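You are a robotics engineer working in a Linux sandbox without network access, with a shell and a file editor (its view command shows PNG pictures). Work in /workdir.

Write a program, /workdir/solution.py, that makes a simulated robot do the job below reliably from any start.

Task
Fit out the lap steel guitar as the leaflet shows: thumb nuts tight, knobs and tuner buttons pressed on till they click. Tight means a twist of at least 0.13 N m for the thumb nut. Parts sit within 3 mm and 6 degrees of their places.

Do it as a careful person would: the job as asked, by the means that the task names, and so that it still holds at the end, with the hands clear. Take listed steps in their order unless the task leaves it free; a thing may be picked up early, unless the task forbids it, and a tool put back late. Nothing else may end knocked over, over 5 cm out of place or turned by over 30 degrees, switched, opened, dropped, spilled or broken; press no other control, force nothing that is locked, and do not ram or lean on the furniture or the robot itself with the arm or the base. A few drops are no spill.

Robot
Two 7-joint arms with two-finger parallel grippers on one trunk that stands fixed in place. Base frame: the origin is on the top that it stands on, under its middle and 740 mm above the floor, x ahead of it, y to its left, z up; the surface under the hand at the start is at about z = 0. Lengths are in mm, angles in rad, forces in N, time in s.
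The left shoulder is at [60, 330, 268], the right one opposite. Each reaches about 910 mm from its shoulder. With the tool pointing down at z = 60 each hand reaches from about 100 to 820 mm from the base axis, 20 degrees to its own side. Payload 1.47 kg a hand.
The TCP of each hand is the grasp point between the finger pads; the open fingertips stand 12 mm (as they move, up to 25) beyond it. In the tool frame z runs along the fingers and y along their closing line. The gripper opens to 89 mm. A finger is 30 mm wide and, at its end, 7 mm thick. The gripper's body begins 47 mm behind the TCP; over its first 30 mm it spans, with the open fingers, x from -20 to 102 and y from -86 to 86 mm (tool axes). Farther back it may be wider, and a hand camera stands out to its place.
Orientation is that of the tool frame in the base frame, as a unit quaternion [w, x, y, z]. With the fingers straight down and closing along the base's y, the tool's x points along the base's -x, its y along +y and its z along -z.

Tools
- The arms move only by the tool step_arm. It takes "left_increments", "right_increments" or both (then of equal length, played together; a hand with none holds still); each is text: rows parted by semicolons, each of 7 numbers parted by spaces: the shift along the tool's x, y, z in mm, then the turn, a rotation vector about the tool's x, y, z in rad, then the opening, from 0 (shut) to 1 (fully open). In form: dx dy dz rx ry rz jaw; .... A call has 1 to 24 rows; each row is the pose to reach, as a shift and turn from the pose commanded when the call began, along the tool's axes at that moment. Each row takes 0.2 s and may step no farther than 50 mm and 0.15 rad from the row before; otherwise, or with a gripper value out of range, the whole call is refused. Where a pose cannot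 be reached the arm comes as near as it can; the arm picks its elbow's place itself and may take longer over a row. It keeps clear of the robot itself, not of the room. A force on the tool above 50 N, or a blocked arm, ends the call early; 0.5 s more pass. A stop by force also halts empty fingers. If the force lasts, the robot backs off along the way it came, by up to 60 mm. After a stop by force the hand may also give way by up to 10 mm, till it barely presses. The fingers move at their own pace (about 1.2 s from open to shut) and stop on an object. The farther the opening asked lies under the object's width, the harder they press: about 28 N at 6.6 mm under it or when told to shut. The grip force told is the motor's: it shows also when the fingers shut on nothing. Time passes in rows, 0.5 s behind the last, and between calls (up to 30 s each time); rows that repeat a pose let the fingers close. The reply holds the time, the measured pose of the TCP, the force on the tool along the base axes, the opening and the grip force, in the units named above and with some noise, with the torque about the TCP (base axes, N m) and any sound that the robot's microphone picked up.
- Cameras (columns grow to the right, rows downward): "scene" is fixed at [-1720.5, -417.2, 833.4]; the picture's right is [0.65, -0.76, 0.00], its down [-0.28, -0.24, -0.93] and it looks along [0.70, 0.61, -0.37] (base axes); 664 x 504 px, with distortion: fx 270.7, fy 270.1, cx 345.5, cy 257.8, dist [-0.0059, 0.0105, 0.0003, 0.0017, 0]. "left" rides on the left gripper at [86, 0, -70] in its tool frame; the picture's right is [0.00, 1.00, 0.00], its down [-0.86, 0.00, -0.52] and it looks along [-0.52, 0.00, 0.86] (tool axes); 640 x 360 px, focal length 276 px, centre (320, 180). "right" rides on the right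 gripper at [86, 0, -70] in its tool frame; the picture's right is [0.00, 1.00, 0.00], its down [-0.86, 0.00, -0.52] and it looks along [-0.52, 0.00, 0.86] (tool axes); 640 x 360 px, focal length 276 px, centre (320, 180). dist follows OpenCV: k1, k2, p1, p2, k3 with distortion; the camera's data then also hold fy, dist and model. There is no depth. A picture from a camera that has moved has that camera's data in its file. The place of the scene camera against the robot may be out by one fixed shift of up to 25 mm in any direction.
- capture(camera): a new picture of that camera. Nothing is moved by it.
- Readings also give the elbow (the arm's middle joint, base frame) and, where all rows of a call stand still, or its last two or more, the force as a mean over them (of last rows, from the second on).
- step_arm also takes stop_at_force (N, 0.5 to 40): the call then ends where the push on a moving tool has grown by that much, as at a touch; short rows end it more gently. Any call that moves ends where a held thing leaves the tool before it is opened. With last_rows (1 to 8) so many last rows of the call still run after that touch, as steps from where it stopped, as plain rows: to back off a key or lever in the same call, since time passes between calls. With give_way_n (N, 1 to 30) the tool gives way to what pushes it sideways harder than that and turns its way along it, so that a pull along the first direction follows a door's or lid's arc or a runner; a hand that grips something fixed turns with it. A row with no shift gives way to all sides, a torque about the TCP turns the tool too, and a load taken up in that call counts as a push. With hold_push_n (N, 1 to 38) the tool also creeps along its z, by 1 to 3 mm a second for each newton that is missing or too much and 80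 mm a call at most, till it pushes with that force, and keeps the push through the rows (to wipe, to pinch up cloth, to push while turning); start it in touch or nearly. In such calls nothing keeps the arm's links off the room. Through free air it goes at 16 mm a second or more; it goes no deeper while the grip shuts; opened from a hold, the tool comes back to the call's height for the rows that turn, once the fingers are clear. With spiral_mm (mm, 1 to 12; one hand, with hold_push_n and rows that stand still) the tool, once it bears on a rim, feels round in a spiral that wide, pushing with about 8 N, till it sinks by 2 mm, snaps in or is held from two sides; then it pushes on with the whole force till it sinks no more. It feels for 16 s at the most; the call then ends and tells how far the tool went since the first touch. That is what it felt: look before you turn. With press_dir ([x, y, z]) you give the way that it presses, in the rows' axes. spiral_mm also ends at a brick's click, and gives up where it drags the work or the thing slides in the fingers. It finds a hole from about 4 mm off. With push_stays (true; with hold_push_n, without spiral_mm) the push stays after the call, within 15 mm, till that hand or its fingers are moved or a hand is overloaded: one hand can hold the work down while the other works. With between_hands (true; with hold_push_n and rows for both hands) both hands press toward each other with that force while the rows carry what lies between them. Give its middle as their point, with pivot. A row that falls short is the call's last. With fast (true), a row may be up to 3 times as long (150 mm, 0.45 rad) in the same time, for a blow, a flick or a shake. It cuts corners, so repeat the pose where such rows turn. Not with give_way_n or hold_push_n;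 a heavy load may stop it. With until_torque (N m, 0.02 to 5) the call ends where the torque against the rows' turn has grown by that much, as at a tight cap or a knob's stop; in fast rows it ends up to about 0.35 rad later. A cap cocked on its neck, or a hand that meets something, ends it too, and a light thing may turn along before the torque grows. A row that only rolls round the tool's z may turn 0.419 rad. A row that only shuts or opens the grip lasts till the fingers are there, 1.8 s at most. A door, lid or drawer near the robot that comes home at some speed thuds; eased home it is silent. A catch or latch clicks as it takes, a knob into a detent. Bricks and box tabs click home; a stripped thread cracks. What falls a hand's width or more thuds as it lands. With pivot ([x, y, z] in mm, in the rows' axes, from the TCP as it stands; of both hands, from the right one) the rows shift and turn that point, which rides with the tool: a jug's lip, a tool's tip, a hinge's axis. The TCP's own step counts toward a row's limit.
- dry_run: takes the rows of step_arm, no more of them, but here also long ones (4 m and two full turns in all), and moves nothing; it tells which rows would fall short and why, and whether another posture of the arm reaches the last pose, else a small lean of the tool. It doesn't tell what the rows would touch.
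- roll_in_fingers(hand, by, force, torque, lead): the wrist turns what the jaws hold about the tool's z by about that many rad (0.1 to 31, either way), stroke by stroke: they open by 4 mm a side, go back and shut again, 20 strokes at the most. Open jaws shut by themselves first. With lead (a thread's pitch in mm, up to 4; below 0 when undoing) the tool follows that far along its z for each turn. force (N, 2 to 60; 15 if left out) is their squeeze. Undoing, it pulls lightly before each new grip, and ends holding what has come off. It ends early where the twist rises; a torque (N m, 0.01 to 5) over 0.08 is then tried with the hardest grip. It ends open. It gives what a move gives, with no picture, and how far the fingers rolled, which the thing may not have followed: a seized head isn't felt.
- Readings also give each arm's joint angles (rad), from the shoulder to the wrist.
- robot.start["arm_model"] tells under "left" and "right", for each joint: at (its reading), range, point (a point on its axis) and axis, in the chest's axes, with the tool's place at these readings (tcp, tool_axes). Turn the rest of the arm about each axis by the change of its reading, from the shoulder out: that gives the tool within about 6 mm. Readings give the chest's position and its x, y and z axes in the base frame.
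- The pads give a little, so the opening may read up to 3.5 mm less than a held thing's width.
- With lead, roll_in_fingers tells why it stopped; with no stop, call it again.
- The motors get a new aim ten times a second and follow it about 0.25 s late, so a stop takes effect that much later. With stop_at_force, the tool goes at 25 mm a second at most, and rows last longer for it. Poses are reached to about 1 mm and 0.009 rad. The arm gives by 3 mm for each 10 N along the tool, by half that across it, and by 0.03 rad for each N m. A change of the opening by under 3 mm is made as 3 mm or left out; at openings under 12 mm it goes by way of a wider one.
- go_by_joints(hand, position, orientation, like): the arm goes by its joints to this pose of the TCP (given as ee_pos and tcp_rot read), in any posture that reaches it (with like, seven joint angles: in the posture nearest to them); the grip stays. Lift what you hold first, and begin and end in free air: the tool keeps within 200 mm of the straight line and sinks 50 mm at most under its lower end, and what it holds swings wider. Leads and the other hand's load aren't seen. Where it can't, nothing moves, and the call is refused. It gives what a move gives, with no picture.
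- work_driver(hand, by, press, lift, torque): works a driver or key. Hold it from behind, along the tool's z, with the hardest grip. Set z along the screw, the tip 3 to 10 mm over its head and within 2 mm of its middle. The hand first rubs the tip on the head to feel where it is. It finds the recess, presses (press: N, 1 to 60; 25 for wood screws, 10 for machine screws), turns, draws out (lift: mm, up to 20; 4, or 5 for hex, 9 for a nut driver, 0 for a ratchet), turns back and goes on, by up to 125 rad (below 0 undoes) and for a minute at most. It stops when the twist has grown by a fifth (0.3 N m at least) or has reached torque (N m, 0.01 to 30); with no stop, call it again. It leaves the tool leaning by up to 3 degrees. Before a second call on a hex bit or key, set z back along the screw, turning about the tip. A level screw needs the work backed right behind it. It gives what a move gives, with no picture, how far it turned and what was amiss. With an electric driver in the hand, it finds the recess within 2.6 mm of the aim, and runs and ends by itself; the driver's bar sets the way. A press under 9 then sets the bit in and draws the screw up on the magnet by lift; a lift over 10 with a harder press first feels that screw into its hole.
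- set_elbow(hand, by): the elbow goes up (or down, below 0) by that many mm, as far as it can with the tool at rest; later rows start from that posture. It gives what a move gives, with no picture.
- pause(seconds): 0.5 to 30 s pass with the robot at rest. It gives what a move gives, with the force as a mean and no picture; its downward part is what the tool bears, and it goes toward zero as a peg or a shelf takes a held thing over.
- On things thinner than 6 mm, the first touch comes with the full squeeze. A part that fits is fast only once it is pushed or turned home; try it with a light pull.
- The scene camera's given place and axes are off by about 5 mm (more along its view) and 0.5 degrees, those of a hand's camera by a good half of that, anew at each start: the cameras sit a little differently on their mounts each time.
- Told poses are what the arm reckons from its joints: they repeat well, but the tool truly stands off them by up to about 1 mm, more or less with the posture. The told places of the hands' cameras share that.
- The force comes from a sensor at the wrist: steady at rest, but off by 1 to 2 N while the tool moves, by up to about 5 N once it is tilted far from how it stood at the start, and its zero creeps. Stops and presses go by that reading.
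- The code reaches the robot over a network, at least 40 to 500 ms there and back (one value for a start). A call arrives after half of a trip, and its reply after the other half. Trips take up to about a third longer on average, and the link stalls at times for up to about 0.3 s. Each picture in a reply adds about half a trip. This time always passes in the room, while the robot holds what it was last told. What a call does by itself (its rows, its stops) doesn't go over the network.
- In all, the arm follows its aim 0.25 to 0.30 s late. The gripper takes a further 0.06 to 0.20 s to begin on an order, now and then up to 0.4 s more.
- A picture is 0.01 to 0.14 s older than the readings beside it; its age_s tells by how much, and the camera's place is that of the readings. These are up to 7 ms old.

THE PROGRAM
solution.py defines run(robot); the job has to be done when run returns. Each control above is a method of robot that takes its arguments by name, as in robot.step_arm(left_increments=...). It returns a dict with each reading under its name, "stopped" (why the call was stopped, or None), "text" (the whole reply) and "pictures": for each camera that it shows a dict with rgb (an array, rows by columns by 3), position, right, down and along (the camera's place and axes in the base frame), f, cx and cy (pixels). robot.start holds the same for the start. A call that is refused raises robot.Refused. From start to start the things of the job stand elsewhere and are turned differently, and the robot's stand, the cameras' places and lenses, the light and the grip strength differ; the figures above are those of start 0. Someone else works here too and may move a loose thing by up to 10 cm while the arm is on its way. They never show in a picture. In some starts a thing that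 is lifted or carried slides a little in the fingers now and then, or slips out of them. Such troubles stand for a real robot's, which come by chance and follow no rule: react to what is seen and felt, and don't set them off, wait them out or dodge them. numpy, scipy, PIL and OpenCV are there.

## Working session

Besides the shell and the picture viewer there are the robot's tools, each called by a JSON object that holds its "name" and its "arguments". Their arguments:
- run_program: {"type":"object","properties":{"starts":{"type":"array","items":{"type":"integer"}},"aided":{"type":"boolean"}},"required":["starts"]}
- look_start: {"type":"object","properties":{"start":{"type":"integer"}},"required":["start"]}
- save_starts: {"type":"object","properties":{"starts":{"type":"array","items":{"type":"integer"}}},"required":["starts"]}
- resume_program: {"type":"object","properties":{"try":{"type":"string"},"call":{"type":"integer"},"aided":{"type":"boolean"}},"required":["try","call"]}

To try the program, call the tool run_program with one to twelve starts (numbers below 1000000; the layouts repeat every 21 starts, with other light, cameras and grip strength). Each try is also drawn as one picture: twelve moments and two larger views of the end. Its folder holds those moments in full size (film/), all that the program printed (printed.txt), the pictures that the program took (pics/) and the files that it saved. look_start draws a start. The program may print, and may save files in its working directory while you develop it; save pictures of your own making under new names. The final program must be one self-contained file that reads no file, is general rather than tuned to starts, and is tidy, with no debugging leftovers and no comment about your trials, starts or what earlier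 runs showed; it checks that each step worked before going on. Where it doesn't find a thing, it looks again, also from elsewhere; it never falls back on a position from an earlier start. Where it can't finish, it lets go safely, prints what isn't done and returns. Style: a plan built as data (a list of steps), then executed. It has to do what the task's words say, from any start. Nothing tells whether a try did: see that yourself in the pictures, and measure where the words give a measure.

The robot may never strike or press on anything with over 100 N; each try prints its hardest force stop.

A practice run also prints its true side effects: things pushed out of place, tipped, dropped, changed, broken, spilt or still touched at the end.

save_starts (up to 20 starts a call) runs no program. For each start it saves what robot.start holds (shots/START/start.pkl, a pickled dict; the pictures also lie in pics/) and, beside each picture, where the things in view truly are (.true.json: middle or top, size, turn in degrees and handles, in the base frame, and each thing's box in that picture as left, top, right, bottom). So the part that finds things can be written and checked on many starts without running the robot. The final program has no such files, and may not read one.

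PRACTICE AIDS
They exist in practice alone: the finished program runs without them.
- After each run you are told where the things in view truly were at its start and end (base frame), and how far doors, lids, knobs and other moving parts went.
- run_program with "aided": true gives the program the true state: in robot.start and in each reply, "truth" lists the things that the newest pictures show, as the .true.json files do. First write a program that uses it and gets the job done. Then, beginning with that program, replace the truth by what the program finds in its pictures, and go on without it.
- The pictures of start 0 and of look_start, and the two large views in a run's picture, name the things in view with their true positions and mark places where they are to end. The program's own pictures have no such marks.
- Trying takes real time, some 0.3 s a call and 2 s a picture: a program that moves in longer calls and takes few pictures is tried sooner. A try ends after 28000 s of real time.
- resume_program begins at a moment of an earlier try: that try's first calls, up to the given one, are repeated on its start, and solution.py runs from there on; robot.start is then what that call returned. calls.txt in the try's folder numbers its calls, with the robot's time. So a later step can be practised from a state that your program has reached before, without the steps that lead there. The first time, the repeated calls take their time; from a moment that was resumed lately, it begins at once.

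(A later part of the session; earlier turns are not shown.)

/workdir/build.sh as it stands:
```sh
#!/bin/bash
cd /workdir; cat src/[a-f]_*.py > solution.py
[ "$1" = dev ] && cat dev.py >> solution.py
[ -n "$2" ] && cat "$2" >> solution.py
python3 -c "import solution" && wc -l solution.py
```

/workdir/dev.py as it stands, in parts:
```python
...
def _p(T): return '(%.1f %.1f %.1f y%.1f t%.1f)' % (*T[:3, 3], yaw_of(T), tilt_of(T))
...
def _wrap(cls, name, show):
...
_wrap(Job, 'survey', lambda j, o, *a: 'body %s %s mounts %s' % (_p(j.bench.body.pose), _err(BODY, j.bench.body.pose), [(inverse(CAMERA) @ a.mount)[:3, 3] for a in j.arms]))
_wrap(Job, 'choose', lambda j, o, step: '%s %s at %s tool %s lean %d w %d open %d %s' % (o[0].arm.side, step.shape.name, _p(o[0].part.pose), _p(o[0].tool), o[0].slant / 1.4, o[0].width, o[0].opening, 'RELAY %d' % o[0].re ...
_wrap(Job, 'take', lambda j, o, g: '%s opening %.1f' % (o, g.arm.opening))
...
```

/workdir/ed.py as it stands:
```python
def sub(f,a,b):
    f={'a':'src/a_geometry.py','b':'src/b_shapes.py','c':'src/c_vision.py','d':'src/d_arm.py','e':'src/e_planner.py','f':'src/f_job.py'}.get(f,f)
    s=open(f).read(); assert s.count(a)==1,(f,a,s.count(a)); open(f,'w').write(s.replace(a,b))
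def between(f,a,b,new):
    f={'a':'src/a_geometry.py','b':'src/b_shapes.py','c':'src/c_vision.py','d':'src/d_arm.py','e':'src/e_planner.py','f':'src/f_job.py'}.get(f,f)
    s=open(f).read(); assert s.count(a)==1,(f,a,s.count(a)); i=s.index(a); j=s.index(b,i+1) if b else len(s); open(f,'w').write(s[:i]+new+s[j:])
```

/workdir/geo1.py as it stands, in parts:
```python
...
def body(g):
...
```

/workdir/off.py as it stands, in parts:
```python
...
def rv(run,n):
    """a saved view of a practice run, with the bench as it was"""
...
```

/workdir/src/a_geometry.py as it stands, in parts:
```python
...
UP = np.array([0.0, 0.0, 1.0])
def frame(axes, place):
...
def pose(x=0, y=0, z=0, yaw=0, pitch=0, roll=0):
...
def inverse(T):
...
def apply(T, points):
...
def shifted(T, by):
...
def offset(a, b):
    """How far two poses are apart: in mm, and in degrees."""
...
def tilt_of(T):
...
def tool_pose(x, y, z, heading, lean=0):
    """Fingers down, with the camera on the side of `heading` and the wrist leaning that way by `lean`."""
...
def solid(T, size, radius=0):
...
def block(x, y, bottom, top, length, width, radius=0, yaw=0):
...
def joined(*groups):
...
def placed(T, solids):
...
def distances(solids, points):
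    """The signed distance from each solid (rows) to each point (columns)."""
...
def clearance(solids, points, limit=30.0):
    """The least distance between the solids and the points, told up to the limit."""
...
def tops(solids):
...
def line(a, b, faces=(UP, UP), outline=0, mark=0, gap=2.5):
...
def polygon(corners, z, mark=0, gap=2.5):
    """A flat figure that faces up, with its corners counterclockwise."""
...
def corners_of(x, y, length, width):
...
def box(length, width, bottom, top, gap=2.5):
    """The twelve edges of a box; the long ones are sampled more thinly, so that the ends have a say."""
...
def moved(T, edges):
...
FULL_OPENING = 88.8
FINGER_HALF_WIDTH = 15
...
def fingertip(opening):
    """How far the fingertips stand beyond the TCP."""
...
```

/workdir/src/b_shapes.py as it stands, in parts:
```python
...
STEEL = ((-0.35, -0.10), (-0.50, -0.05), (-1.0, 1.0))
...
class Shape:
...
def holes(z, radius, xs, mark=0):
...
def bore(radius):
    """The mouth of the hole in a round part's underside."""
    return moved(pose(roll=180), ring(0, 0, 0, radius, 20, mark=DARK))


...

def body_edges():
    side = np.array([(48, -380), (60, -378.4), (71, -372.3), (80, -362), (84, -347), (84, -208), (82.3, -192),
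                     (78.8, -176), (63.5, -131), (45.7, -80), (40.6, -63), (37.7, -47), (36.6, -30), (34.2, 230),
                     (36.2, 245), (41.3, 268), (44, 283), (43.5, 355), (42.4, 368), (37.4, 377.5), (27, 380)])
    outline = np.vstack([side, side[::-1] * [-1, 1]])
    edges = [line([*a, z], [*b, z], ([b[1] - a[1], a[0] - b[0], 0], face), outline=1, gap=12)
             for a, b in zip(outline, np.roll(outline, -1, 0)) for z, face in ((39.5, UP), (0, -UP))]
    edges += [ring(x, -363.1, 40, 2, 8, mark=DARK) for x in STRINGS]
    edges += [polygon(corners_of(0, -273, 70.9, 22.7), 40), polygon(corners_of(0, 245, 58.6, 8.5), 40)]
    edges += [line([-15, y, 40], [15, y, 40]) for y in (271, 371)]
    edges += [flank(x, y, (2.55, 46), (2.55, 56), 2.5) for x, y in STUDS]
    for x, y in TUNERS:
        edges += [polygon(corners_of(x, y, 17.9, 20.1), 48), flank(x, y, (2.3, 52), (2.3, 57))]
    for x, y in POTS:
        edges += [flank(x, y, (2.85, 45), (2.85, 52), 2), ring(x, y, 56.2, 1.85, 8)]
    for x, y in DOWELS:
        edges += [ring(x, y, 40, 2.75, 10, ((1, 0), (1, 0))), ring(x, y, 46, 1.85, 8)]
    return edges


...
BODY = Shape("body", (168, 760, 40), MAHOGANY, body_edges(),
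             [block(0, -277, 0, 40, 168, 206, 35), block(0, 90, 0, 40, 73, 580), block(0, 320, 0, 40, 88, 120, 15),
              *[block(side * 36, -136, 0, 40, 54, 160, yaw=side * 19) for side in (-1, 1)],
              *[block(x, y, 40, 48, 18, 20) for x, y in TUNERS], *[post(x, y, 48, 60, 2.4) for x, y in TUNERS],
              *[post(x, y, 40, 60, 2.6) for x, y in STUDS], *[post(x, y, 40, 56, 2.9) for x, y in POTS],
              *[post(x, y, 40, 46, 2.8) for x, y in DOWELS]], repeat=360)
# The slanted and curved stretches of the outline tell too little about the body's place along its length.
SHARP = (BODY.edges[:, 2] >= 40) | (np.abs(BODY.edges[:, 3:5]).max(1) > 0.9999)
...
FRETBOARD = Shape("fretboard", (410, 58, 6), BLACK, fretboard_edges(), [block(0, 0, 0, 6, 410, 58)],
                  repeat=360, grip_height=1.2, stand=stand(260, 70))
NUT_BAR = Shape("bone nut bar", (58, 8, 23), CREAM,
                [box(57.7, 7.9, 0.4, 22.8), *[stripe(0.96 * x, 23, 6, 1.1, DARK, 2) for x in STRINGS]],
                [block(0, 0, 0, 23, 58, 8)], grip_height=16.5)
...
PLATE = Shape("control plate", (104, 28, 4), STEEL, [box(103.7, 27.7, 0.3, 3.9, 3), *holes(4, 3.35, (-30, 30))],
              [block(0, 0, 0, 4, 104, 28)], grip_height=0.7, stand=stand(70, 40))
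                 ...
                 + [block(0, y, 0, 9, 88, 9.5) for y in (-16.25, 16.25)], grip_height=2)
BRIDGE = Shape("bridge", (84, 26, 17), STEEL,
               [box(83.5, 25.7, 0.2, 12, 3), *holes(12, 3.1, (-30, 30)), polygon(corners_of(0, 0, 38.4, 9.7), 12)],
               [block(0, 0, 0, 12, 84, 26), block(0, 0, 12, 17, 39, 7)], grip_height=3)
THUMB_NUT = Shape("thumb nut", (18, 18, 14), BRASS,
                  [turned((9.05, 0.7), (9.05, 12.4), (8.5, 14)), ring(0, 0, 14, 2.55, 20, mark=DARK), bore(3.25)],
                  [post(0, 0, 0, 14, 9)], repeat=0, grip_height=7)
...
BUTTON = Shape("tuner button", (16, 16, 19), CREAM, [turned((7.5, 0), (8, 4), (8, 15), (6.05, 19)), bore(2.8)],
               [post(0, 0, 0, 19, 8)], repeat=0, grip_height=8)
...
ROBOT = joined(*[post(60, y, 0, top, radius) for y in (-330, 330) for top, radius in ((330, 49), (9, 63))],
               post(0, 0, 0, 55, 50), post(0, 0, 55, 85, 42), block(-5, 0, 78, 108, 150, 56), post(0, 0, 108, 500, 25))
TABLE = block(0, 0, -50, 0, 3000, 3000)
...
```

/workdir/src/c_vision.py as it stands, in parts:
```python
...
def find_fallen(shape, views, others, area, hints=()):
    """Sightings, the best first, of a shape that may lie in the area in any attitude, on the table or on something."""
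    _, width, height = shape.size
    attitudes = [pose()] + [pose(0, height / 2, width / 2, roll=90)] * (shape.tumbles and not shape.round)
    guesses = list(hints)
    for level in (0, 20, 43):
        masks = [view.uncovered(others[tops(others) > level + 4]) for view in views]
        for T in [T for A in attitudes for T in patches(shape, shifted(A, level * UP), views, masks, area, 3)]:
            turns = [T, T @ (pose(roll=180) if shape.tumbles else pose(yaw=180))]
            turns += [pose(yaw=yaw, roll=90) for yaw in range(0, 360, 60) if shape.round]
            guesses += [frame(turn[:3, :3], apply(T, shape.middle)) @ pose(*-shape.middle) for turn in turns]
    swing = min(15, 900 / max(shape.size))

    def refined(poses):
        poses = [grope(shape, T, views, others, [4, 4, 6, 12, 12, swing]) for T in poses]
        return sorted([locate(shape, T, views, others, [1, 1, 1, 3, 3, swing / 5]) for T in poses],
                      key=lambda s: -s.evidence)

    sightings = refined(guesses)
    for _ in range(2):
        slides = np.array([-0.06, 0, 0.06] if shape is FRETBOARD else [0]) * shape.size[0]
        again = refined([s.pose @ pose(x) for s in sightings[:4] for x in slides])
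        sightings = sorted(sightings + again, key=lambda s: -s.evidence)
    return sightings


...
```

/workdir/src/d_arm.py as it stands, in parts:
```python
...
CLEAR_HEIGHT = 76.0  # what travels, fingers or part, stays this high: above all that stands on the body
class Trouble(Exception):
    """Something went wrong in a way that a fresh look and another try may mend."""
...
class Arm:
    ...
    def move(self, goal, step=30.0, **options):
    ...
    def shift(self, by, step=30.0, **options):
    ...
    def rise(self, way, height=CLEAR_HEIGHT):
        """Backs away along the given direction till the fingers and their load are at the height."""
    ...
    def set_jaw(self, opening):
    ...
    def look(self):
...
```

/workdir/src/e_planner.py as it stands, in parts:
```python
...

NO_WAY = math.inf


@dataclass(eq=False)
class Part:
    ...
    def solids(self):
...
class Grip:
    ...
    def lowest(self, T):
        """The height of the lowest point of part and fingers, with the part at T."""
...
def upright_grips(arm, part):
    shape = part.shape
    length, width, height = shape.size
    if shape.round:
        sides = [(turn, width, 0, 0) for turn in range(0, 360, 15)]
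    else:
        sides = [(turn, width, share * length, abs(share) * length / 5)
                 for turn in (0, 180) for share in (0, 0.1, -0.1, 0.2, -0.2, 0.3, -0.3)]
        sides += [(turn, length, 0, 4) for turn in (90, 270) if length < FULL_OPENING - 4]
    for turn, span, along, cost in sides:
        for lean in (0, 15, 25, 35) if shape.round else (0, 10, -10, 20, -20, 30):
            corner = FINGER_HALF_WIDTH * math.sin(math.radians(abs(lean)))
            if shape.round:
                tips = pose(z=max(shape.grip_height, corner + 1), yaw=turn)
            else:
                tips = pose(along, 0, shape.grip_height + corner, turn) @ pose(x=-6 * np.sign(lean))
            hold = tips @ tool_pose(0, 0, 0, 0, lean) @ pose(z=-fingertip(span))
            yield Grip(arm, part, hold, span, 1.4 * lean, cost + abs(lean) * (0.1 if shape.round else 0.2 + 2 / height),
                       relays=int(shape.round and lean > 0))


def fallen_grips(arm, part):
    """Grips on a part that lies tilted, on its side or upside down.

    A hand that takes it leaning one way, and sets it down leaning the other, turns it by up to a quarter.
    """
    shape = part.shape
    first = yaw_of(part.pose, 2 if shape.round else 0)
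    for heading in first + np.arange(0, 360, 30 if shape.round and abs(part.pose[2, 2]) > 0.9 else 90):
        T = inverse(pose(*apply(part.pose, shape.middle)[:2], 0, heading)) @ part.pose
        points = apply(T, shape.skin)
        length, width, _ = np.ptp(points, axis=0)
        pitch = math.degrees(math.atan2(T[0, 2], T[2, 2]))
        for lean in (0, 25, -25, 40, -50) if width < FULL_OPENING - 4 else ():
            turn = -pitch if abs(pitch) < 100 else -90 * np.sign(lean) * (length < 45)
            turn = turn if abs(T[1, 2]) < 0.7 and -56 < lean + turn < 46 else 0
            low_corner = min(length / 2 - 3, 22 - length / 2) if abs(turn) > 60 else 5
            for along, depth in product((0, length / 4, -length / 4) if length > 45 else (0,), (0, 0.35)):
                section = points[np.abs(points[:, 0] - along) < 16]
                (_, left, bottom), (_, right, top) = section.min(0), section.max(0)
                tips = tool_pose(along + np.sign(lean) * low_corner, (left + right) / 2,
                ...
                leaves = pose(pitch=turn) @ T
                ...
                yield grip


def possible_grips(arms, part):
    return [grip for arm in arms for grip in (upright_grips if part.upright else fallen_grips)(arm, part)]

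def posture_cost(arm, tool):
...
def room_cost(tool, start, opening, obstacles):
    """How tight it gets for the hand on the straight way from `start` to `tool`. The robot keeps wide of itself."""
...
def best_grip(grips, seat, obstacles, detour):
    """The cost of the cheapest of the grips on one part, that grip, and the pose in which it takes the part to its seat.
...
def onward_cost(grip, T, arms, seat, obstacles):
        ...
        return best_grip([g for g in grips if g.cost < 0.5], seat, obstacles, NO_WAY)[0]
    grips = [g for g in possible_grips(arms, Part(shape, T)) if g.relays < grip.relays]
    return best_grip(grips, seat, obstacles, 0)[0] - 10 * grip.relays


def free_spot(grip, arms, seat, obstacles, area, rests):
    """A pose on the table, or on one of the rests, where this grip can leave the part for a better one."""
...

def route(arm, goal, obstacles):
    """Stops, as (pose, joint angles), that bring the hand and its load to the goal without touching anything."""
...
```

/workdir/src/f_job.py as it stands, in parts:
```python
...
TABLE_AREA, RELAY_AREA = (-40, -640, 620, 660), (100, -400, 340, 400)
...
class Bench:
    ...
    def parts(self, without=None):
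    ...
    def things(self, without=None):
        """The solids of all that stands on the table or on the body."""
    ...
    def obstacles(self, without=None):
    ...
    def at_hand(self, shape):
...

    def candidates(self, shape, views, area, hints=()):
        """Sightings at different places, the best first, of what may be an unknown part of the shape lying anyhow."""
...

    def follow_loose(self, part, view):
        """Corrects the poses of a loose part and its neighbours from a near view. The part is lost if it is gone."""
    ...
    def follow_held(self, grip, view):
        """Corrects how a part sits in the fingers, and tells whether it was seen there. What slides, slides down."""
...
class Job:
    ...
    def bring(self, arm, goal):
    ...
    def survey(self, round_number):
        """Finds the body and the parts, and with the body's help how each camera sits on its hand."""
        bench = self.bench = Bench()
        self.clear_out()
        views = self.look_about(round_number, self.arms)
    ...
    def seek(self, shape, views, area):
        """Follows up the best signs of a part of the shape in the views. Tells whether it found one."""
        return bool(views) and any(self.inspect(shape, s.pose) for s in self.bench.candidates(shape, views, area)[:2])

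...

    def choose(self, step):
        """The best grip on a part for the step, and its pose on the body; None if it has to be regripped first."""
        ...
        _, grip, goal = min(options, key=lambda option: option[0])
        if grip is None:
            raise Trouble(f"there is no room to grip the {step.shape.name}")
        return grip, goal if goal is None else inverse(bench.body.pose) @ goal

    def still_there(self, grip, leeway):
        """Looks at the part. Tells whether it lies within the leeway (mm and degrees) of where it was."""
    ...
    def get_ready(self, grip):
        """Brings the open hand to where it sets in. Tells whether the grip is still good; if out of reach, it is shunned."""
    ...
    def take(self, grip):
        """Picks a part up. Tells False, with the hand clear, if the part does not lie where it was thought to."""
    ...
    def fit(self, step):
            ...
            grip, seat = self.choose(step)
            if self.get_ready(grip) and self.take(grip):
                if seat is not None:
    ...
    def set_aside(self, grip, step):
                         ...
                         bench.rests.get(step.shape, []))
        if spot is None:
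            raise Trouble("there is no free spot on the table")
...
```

View /workdir/v/m.png

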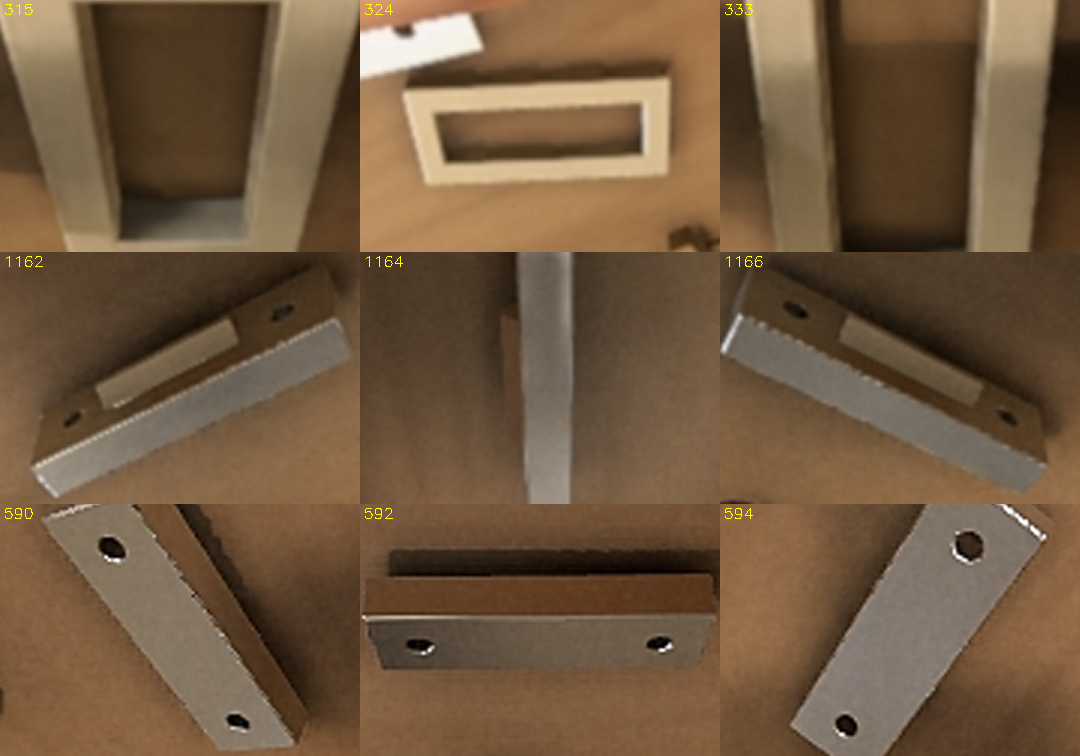

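```bash
cd /workdir && cp -r src src_bak2 && python3 - <<'E'
from ed import *
# shapes
sub('b','''def body_edges():''','''def bridge_edges():
    slopes = [(0, -1, 1), (0, 1, 1)]
    gables = [line([x, 4.85 * slope[1], 12], [x, 0, 16.9], ((x, 0, 0), slope)) for x in (-19.2, 19.2) for slope in slopes]
    return [box(83.5, 25.7, 0.2, 12, 3), *holes(12, 3.1, (-30, 30)), polygon(corners_of(0, 0, 38.4, 9.7), 12), *gables,
            line([-19.2, 0, 16.9], [19.2, 0, 16.9], slopes), *[moved(pose(x), bore(3.1)) for x in (-30, 30)]]


def body_edges():''')
sub('b','''BRIDGE = Shape("bridge", (84, 26, 17), STEEL,
               [box(83.5, 25.7, 0.2, 12, 3), *holes(12, 3.1, (-30, 30)), polygon(corners_of(0, 0, 38.4, 9.7), 12)],
               [block(0, 0, 0, 12, 84, 26), block(0, 0, 12, 17, 39, 7)], grip_height=3)''','''BRIDGE = Shape("bridge", (84, 26, 17), STEEL, bridge_edges(),
               [block(0, 0, 0, 12, 84, 26), solid(pose(z=12, roll=45), [38.4, 7, 7])], grip_height=3)''')
sub('b','''"""The mouth of the hole in a round part's underside."""''','''"""The mouth of a hole in a part's underside."""''')
sub('b','''# The slanted and curved stretches''','''BULK = BODY.solids[BODY.solids[:, 12] > 5]  # without the pins, which go through parts
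HOLLOWS = joined(block(0, -273, 26, 41, 71, 23), block(0, 245, 32, 41, 59, 9))
# The slanted and curved stretches''')
# bench
between('f','    def candidates(self','    def follow_loose','''    def can_lie(self, shape, T):
        """Whether a part could lie so: on something, and not in anything."""
        firm = joined(TABLE, ROBOT, placed(self.body.pose, BULK), *[part.solids for part in self.parts()])
        points = apply(T, shape.skin)
        outside_hollows = distances(placed(self.body.pose, HOLLOWS), points).min(0) > 2
        return (distances(firm, points)[:, outside_hollows].min(initial=0) > -3
                and clearance(joined(firm, self.scenery), points - 4 * UP) < 0)

    def candidates(self, shape, views, area, hints=()):
        """Sightings at different places, the best first, of what may be an unknown part of the shape lying anyhow."""
        kept = []
        for sighting in find_fallen(shape, views, self.things(), area, hints):
            taken = joined(*[placed(other.pose, shape.solids) for other in kept])
            if (sighting.score > 0.35 and self.can_lie(shape, sighting.pose)
                    and clearance(taken, apply(sighting.pose, shape.core)) > -2):
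                kept.append(sighting)
        return kept

''')
sub('f','''self.bench.candidates(shape, views, area)[:2])''','''self.bench.candidates(shape, views, area)[:3])''')
sub('c','''            guesses += [frame(turn[:3, :3], apply(T, shape.middle)) @ pose(*-shape.middle) for turn in turns]''','''            guesses += [frame(turn[:3, :3], apply(T, centre)) @ pose(*-centre) for turn in turns]''')
sub('c','''    guesses = list(hints)
    for level''','''    guesses, centre = list(hints), shape.core.mean(0)
    for level''')
# grips
sub('e','''        sides = [(turn, width, 0, 0) for turn in range(0, 360, 15)]''','''        sides = [(turn, width, 0, 0) for turn in range(0, 360, 15)] + [(turn, width, 8, 15) for turn in range(0, 360, 30)]''')
sub('e','''                tips = pose(z=max(shape.grip_height, corner + 1), yaw=turn)''','''                tips = pose(yaw=turn) @ pose(along, 0, max(shape.grip_height, corner + 1))''')
sub('e','''relays=int(shape.round and lean > 0))''','''relays=int(shape.round and lean + along > 0))''')
between('e','        for lean in (0, 25, -25, 40, -50)','def possible_grips','''        for lean in (0, 25, -25, 35, -52) if width < FULL_OPENING - 4 else ():
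            wanted = -pitch if abs(pitch) < 100 else -90 * np.sign(lean) * (length < 45)
            turn = np.clip(lean + wanted, *LEANS) - lean
            turn = turn if abs(T[1, 2]) < 0.7 and abs(turn - wanted) < 10 else 0
            low_corner = min(length / 2 - 3, 22 - length / 2) if abs(turn) > 60 else 5
            aside = length / 4 if length > 45 else 8 * (turn == 0)
            for along, depth in product({0, aside, -aside}, (0, 0.35)):
                section = points[np.abs(points[:, 0] - along) < 16]
                (_, left, bottom), (_, right, top) = section.min(0), section.max(0)
                tips = tool_pose(along + np.sign(lean) * low_corner, (left + right) / 2,
                                 max(bottom, 0) + max(1, depth * (top - bottom)), 0, lean)
                hold = inverse(T) @ tips @ pose(-np.sign(lean) * FINGER_HALF_WIDTH, 0, -fingertip(right - left))
                leaves = pose(pitch=turn) @ T
                relays = 1 + round(tilt_of(leaves) / 90)
                cost = abs(lean) / 10 + 12 * abs(along) / length + 8 * depth + tilt_of(leaves) / 15 + RELAY_COST * relays
                grip = Grip(arm, part, hold, right - left, 0 if abs(turn) > 20 else 1.4 * np.clip(lean, -25, 25), cost, relays)
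                grip.leaves = shifted(leaves, -np.r_[apply(leaves, shape.middle)[:2], grip.lowest(leaves)])
                yield grip


''')
sub('e','''NO_WAY = math.inf
''','''NO_WAY = math.inf
RELAY_COST = 40  # of each time that a fallen part has to be set down and taken anew
LEANS = (-55, 36)  # any farther, and the palm or the camera meets the table
''')
sub('e','''    grips = [g for g in possible_grips(arms, Part(shape, T)) if g.relays < grip.relays]
    return best_grip(grips, seat, obstacles, 0)[0] - 10 * grip.relays
''','''    part = Part(shape, shifted(T, -apply(T, shape.skin)[:, 2].min() * UP))
    grips = [g for g in possible_grips(arms, part) if g.relays < grip.relays]
    return best_grip(grips, seat, obstacles, 0)[0] - RELAY_COST * (grip.relays - 1) - 5
''')
sub('e','''def route(arm, goal''','''def way_out(part, arms, obstacles):
    """How to drag a part that no hand can grip into the open: an arm, its pose on top of the part, and the shift."""
    points, middle = apply(part.pose, part.shape.skin), apply(part.pose, part.shape.middle)
    tall = obstacles[tops(obstacles) > points[:, 2].max() - 3]
    ways = [pose(yaw=yaw)[:3, 0] for yaw in range(0, 360, 30)]
    ways = [way for way in ways if clearance(tall, points + 6 * way) > min(clearance(tall, points) - 0.5, 2)]
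    ways.sort(key=lambda way: -clearance(tall, points + 35 * way) - clearance(ROBOT, points + 35 * way, 120) / 4)
    for way in ways[:5]:
        best = NO_WAY, None, None
        for ahead, arm, heading, lean in product((0, 6, 12), arms, range(0, 360, 30), (0, 15, 30)):
            x, y, z = points[np.argmin(np.linalg.norm(points - middle - ahead * way - 40 * UP, axis=1))]
            T = tool_pose(x, y, z + 0.26 * lean, heading, lean) @ pose(z=-fingertip(0))
            cost = ahead / 3 + lean / 3 + posture_cost(arm, T)
            if cost < best[0]:
                cost += room_cost(T, shifted(T, 60 * UP), 0, obstacles) + room_cost(T, shifted(T, 35 * way), 0, obstacles)
                cost += posture_cost(arm, shifted(T, 35 * way))
                best = (cost, arm, T) if cost < best[0] else best
        if best[0] < NO_WAY:
            return best[1], best[2], 35 * way
    raise Trouble(f"there is no room to get at the {part.shape.name}")


def route(arm, goal''')
# job
between('f','    def choose(self, step):','    def still_there','''    def best_grip_on(self, part, step):
        grips = possible_grips(self.arms, part)
        for grip in grips:
            grip.cost += 2.5 * grip.arm.parked
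            grip.cost += sum(50 / (1 + (max(offset(T, grip.tool)) / 12) ** 2) for arm, T in self.shunned if arm is grip.arm)
        cost, grip, goal = best_grip(grips, self.bench.body.pose @ step.seat, self.bench.obstacles(part),
                                     12 if step.shape.round else 25)
        in_the_way = part.pose[2, 3] > 30
        return cost - 200 * in_the_way, grip, goal

    def spot_for(self, grip, step):
        bench = self.bench
        return free_spot(grip, self.arms, bench.body.pose @ step.seat, bench.obstacles(grip.part), RELAY_AREA,
                         bench.rests.get(step.shape, []))

    def choose(self, step):
        """The best grip on a part for the step, if any, and its pose on the body; None if it must be regripped first."""
        for _ in range(6):
            _, grip, goal = min((self.best_grip_on(part, step) for part in self.bench.at_hand(step.shape)),
                                key=lambda option: option[0])
            if goal is not None:
                return grip, inverse(self.bench.body.pose) @ goal
            if grip is None or grip.part.upright or self.spot_for(grip, step) is not None:
                break
            self.shunned.append((grip.arm, grip.tool))
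        return grip, None

    def drag_clear(self, part):
        """Presses on top of a part with shut fingers and draws it away from what is in the hand's way."""
        arm, T, by = way_out(part, self.arms, self.bench.obstacles(part))
        arm.set_jaw(0)
        self.bring(arm, shifted(T, max(CLEAR_HEIGHT + fingertip(0) + 8 - T[2, 3], 15) * UP))
        part.lost = True
        if not arm.move(shifted(T, -5 * UP), 5, stop_at_force=3) and offset(arm.pose, T)[0] < 6:
            arm.shift(by, 3, hold_push_n=6, press_dir=(-arm.pose[2, :3]).tolist())
        arm.rise(UP)

''')
sub('f','''            if self.get_ready(grip) and self.take(grip):''','''            if grip is None:
                self.drag_clear(self.bench.at_hand(step.shape)[0])
            elif self.get_ready(grip) and self.take(grip):''')
between('f','''        bench = self.bench
        bench.follow_held(grip, grip.arm.look())''','''        if spot is None:''','''        self.bench.follow_held(grip, grip.arm.look())
        spot = self.spot_for(grip, step)
''')
sub('dev.py',"_wrap(Job, 'choose', lambda j, o, step: '%s","_wrap(Job, 'drag_clear', lambda j, o, p: '%s %s' % (p.shape.name, _p(p.pose)))\n_wrap(Job, 'choose', lambda j, o, step: 'NONE' if o[0] is None else '%s")
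E
./build.sh dev; cat > t_cand.py <<'E'
from off import *
from t_fall2 import truth_at
CASES=[('028_start2',(1162,1164,1166),BRIDGE,(229,-75)),('028_start2',(590,592,594),BRIDGE,(220,-74)),('024_start3',(159,161,163),BRIDGE,(217,-214)),('028_start2',(554,556,558),BRIDGE,(144,-158)),('028_start2',(560,562,564),BRIDGE,(144,-158)),('028_start2',(536,538,540),BRIDGE,(246,-241)),
('028_start12',(412,414,416),BUTTON,(320,200)),('028_start12',(429,431,433),BUTTON,(342,231)),('028_start12',(463,465,467),BUTTON,(370,260)),('028_start12',(480,482,484),BUTTON,(320,270)),('028_start12',(505,507,509),BUTTON,(320,250)),
('024_start10',(165,167,169),BUTTON,(325,136)),('024_start3',(253,255,257),BUTTON,(311,422)),('024_start3',(49,51,53),NUT_BAR,(197,203)),('028_start2',(66,68,70),NUT_BAR,(310,152)),('028_start2',(48,50,52),FRETBOARD,(300,222)),('022_start1',(48,50,52),FRETBOARD,(294,100)),('028_start12',(393,395,397),THUMB_NUT,(341,-382)),('028_start2',(485,487,489),PLATE,(435,-192))]
for i,(run,ns,shape,xy) in enumerate(CASES):
    if sys.argv[1:] and i%2!=int(sys.argv[1]): continue
    V=[rv(run,n) for n in ns]; b=V[0].b; b.loose=[p for p in b.loose if not(p.shape is shape and math.dist(p.pose[:2,3],xy)<30)]; T=[t for v in V for t in v.d['truth'] if t['name']==shape.name]; t=min(T,key=lambda t:math.dist(t['centre'][:2],xy))
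    r=50+max(shape.size)/2; S=b.candidates(shape,V,(xy[0]-r,xy[1]-r,xy[0]+r,xy[1]+r))
    print(i,run,ns,shape.name,t['centre'],'tilt',t['tilt'],' ;; '.join('err %s t%.0f ev%.2f f%.2f'%((apply(s.pose,shape.middle)-t['centre']).round(1),tilt_of(s.pose),s.evidence,s.fit) for s in S[:3]),flush=True)
E
(python3 t_cand.py 0 > /tmp/a 2>&1 & python3 t_cand.py 1 > /tmp/b 2>&1; wait); cat /tmp/a /tmp/b | sort -n
```

```text
1958 solution.py
0 028_start2 (1162, 1164, 1166) bridge [229.0, -74.0, 13.0] tilt 90 err [-4.3  2.1  3.3] t89 ev-0.01 f0.40
1 028_start2 (590, 592, 594) bridge [224.0, -74.0, 8.0] tilt 157 err [-0.6  0.4  0. ] t158 ev0.81 f0.75
2 024_start3 (159, 161, 163) bridge [217.0, -214.0, 20.0] tilt 90 err [-6.4 -2.3  2.6] t79 ev0.09 f0.44
3 028_start2 (554, 556, 558) bridge [147.0, -160.0, 8.0] tilt 157 err [-0.9  0.5 -0.4] t157 ev0.47 f0.70
4 028_start2 (560, 562, 564) bridge [147.0, -160.0, 8.0] tilt 157 err [-1.   0.6 -0.8] t157 ev0.71 f0.83
5 028_start2 (536, 538, 540) bridge [246.0, -241.0, 9.0] tilt 0 err [-0.1 -0.3 -0.1] t1 ev0.93 f0.73
6 028_start12 (412, 414, 416) tuner button [218.0, 61.0, 8.0] tilt 88 err [145.2 176.3  43.3] t73 ev-0.03 f0.39
7 028_start12 (429, 431, 433) tuner button [144.0, 244.0, 10.0] tilt 0 
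8 028_start12 (463, 465, 467) tuner button [144.0, 244.0, 10.0] tilt 0 
9 028_start12 (480, 482, 484) tuner button [144.0, 244.0, 10.0] tilt 0 err [223.1   7.8  36.6] t80 ev0.34 f0.53 ;; err [143.2  59.9   0.9] t86 ev0.26 f0.49
10 028_start12 (505, 507, 509) tuner button [144.0, 244.0, 10.0] tilt 0 err [222.1  45.3  38.4] t91 ev0.43 f0.57 ;; err [223.9   8.5  36.1] t92 ev0.42 f0.56 ;; err [182.1 -32.7  37.1] t96 ev0.15 f0.46
11 024_start10 (165, 167, 169) tuner button [325.0, 136.0, 8.0] tilt 86 err [-0.7 -0.  -2.3] t89 ev0.94 f0.78 ;; err [-45.2  53.4   6.2] t104 ev0.13 f0.72 ;; err [-63.4 -12.    7.3] t79 ev0.04 f0.43
12 024_start3 (253, 255, 257) tuner button [311.0, 422.0, 52.0] tilt 42 err [-54.2  -8.7 -43.9] t84 ev0.88 f0.79 ;; err [  6.4 -51.1  -3.9] t86 ev0.71 f0.63 ;; err [-0.6  0.6  0.2] t37 ev0.48 f0.57
13 024_start3 (49, 51, 53) bone nut bar [197.0, 203.0, 22.0] tilt 90 err [-0.3  1.1  0.4] t85 ev0.57 f0.77 ;; err [17.7 74.1 11.9] t166 ev0.10 f0.46 ;; err [14.7 81.4  9.4] t168 ev0.07 f0.44
14 028_start2 (66, 68, 70) bone nut bar [317.0, 145.0, 35.0] tilt 97 err [ 0.6 -0.7 -0.1] t97 ev0.60 f0.65
15 028_start2 (48, 50, 52) fretboard [300.0, 222.0, 12.0] tilt 16 err [ 0.8 -1.3 -1. ] t16 ev1.26 f0.80
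16 022_start1 (48, 50, 52) fretboard [294.0, 100.0, 26.0] tilt 14 err [ 0.3 -0.5 -1.1] t13 ev2.19 f0.80
17 028_start12 (393, 395, 397) thumb nut [342.0, -382.0, 64.0] tilt 0 err [-0.1 -2.5 -5.9] t89 ev-0.02 f0.39
18 028_start2 (485, 487, 489) control plate [436.0, -192.0, 42.0] tilt 0 err [-0.3  0.4 -0. ] t0 ev1.23 f0.88 ;; err [-0.3  0.4 -0. ] t0 ev1.23 f0.88 ;; err [-0.3  0.4 -0. ] t0 ev1.23 f0.88
```

```bash
cd /workdir && ls && wc -l src/*.py
```

```text
b_base.py
ba.py
body.py
brief.sh
build.sh
cal.pkl
crop.py
data
dev.py
devshapes.py
ed.py
edge0.py
geo1.npy
geo1.py
geo2.pkl
geo2.py
kin0.py
layouts.py
lib0.py
mont.py
off.py
pics
pl.py
rect.py
runs
shapes.pkl
shots
solution.py
src
src_bak1
src_bak2
start0
story.sh
t.py
t_cal.py
t_cand.py
t_det.py
t_fall.py
t_fall2.py
t_fit.py
t_guard.py
t_guard2.py
t_hold.py
t_k.py
t_plan.py
t_r.py
t_right.py
t_sc.py
t_und.py
v
x_drop.py
x_guard.py
x_ref.py
x_slip.py
x_stat.py
zoom.py
  267 src/a_geometry.py
  135 src/b_shapes.py
  336 src/c_vision.py
  184 src/d_arm.py
  305 src/e_planner.py
  644 src/f_job.py
 1871 total
```

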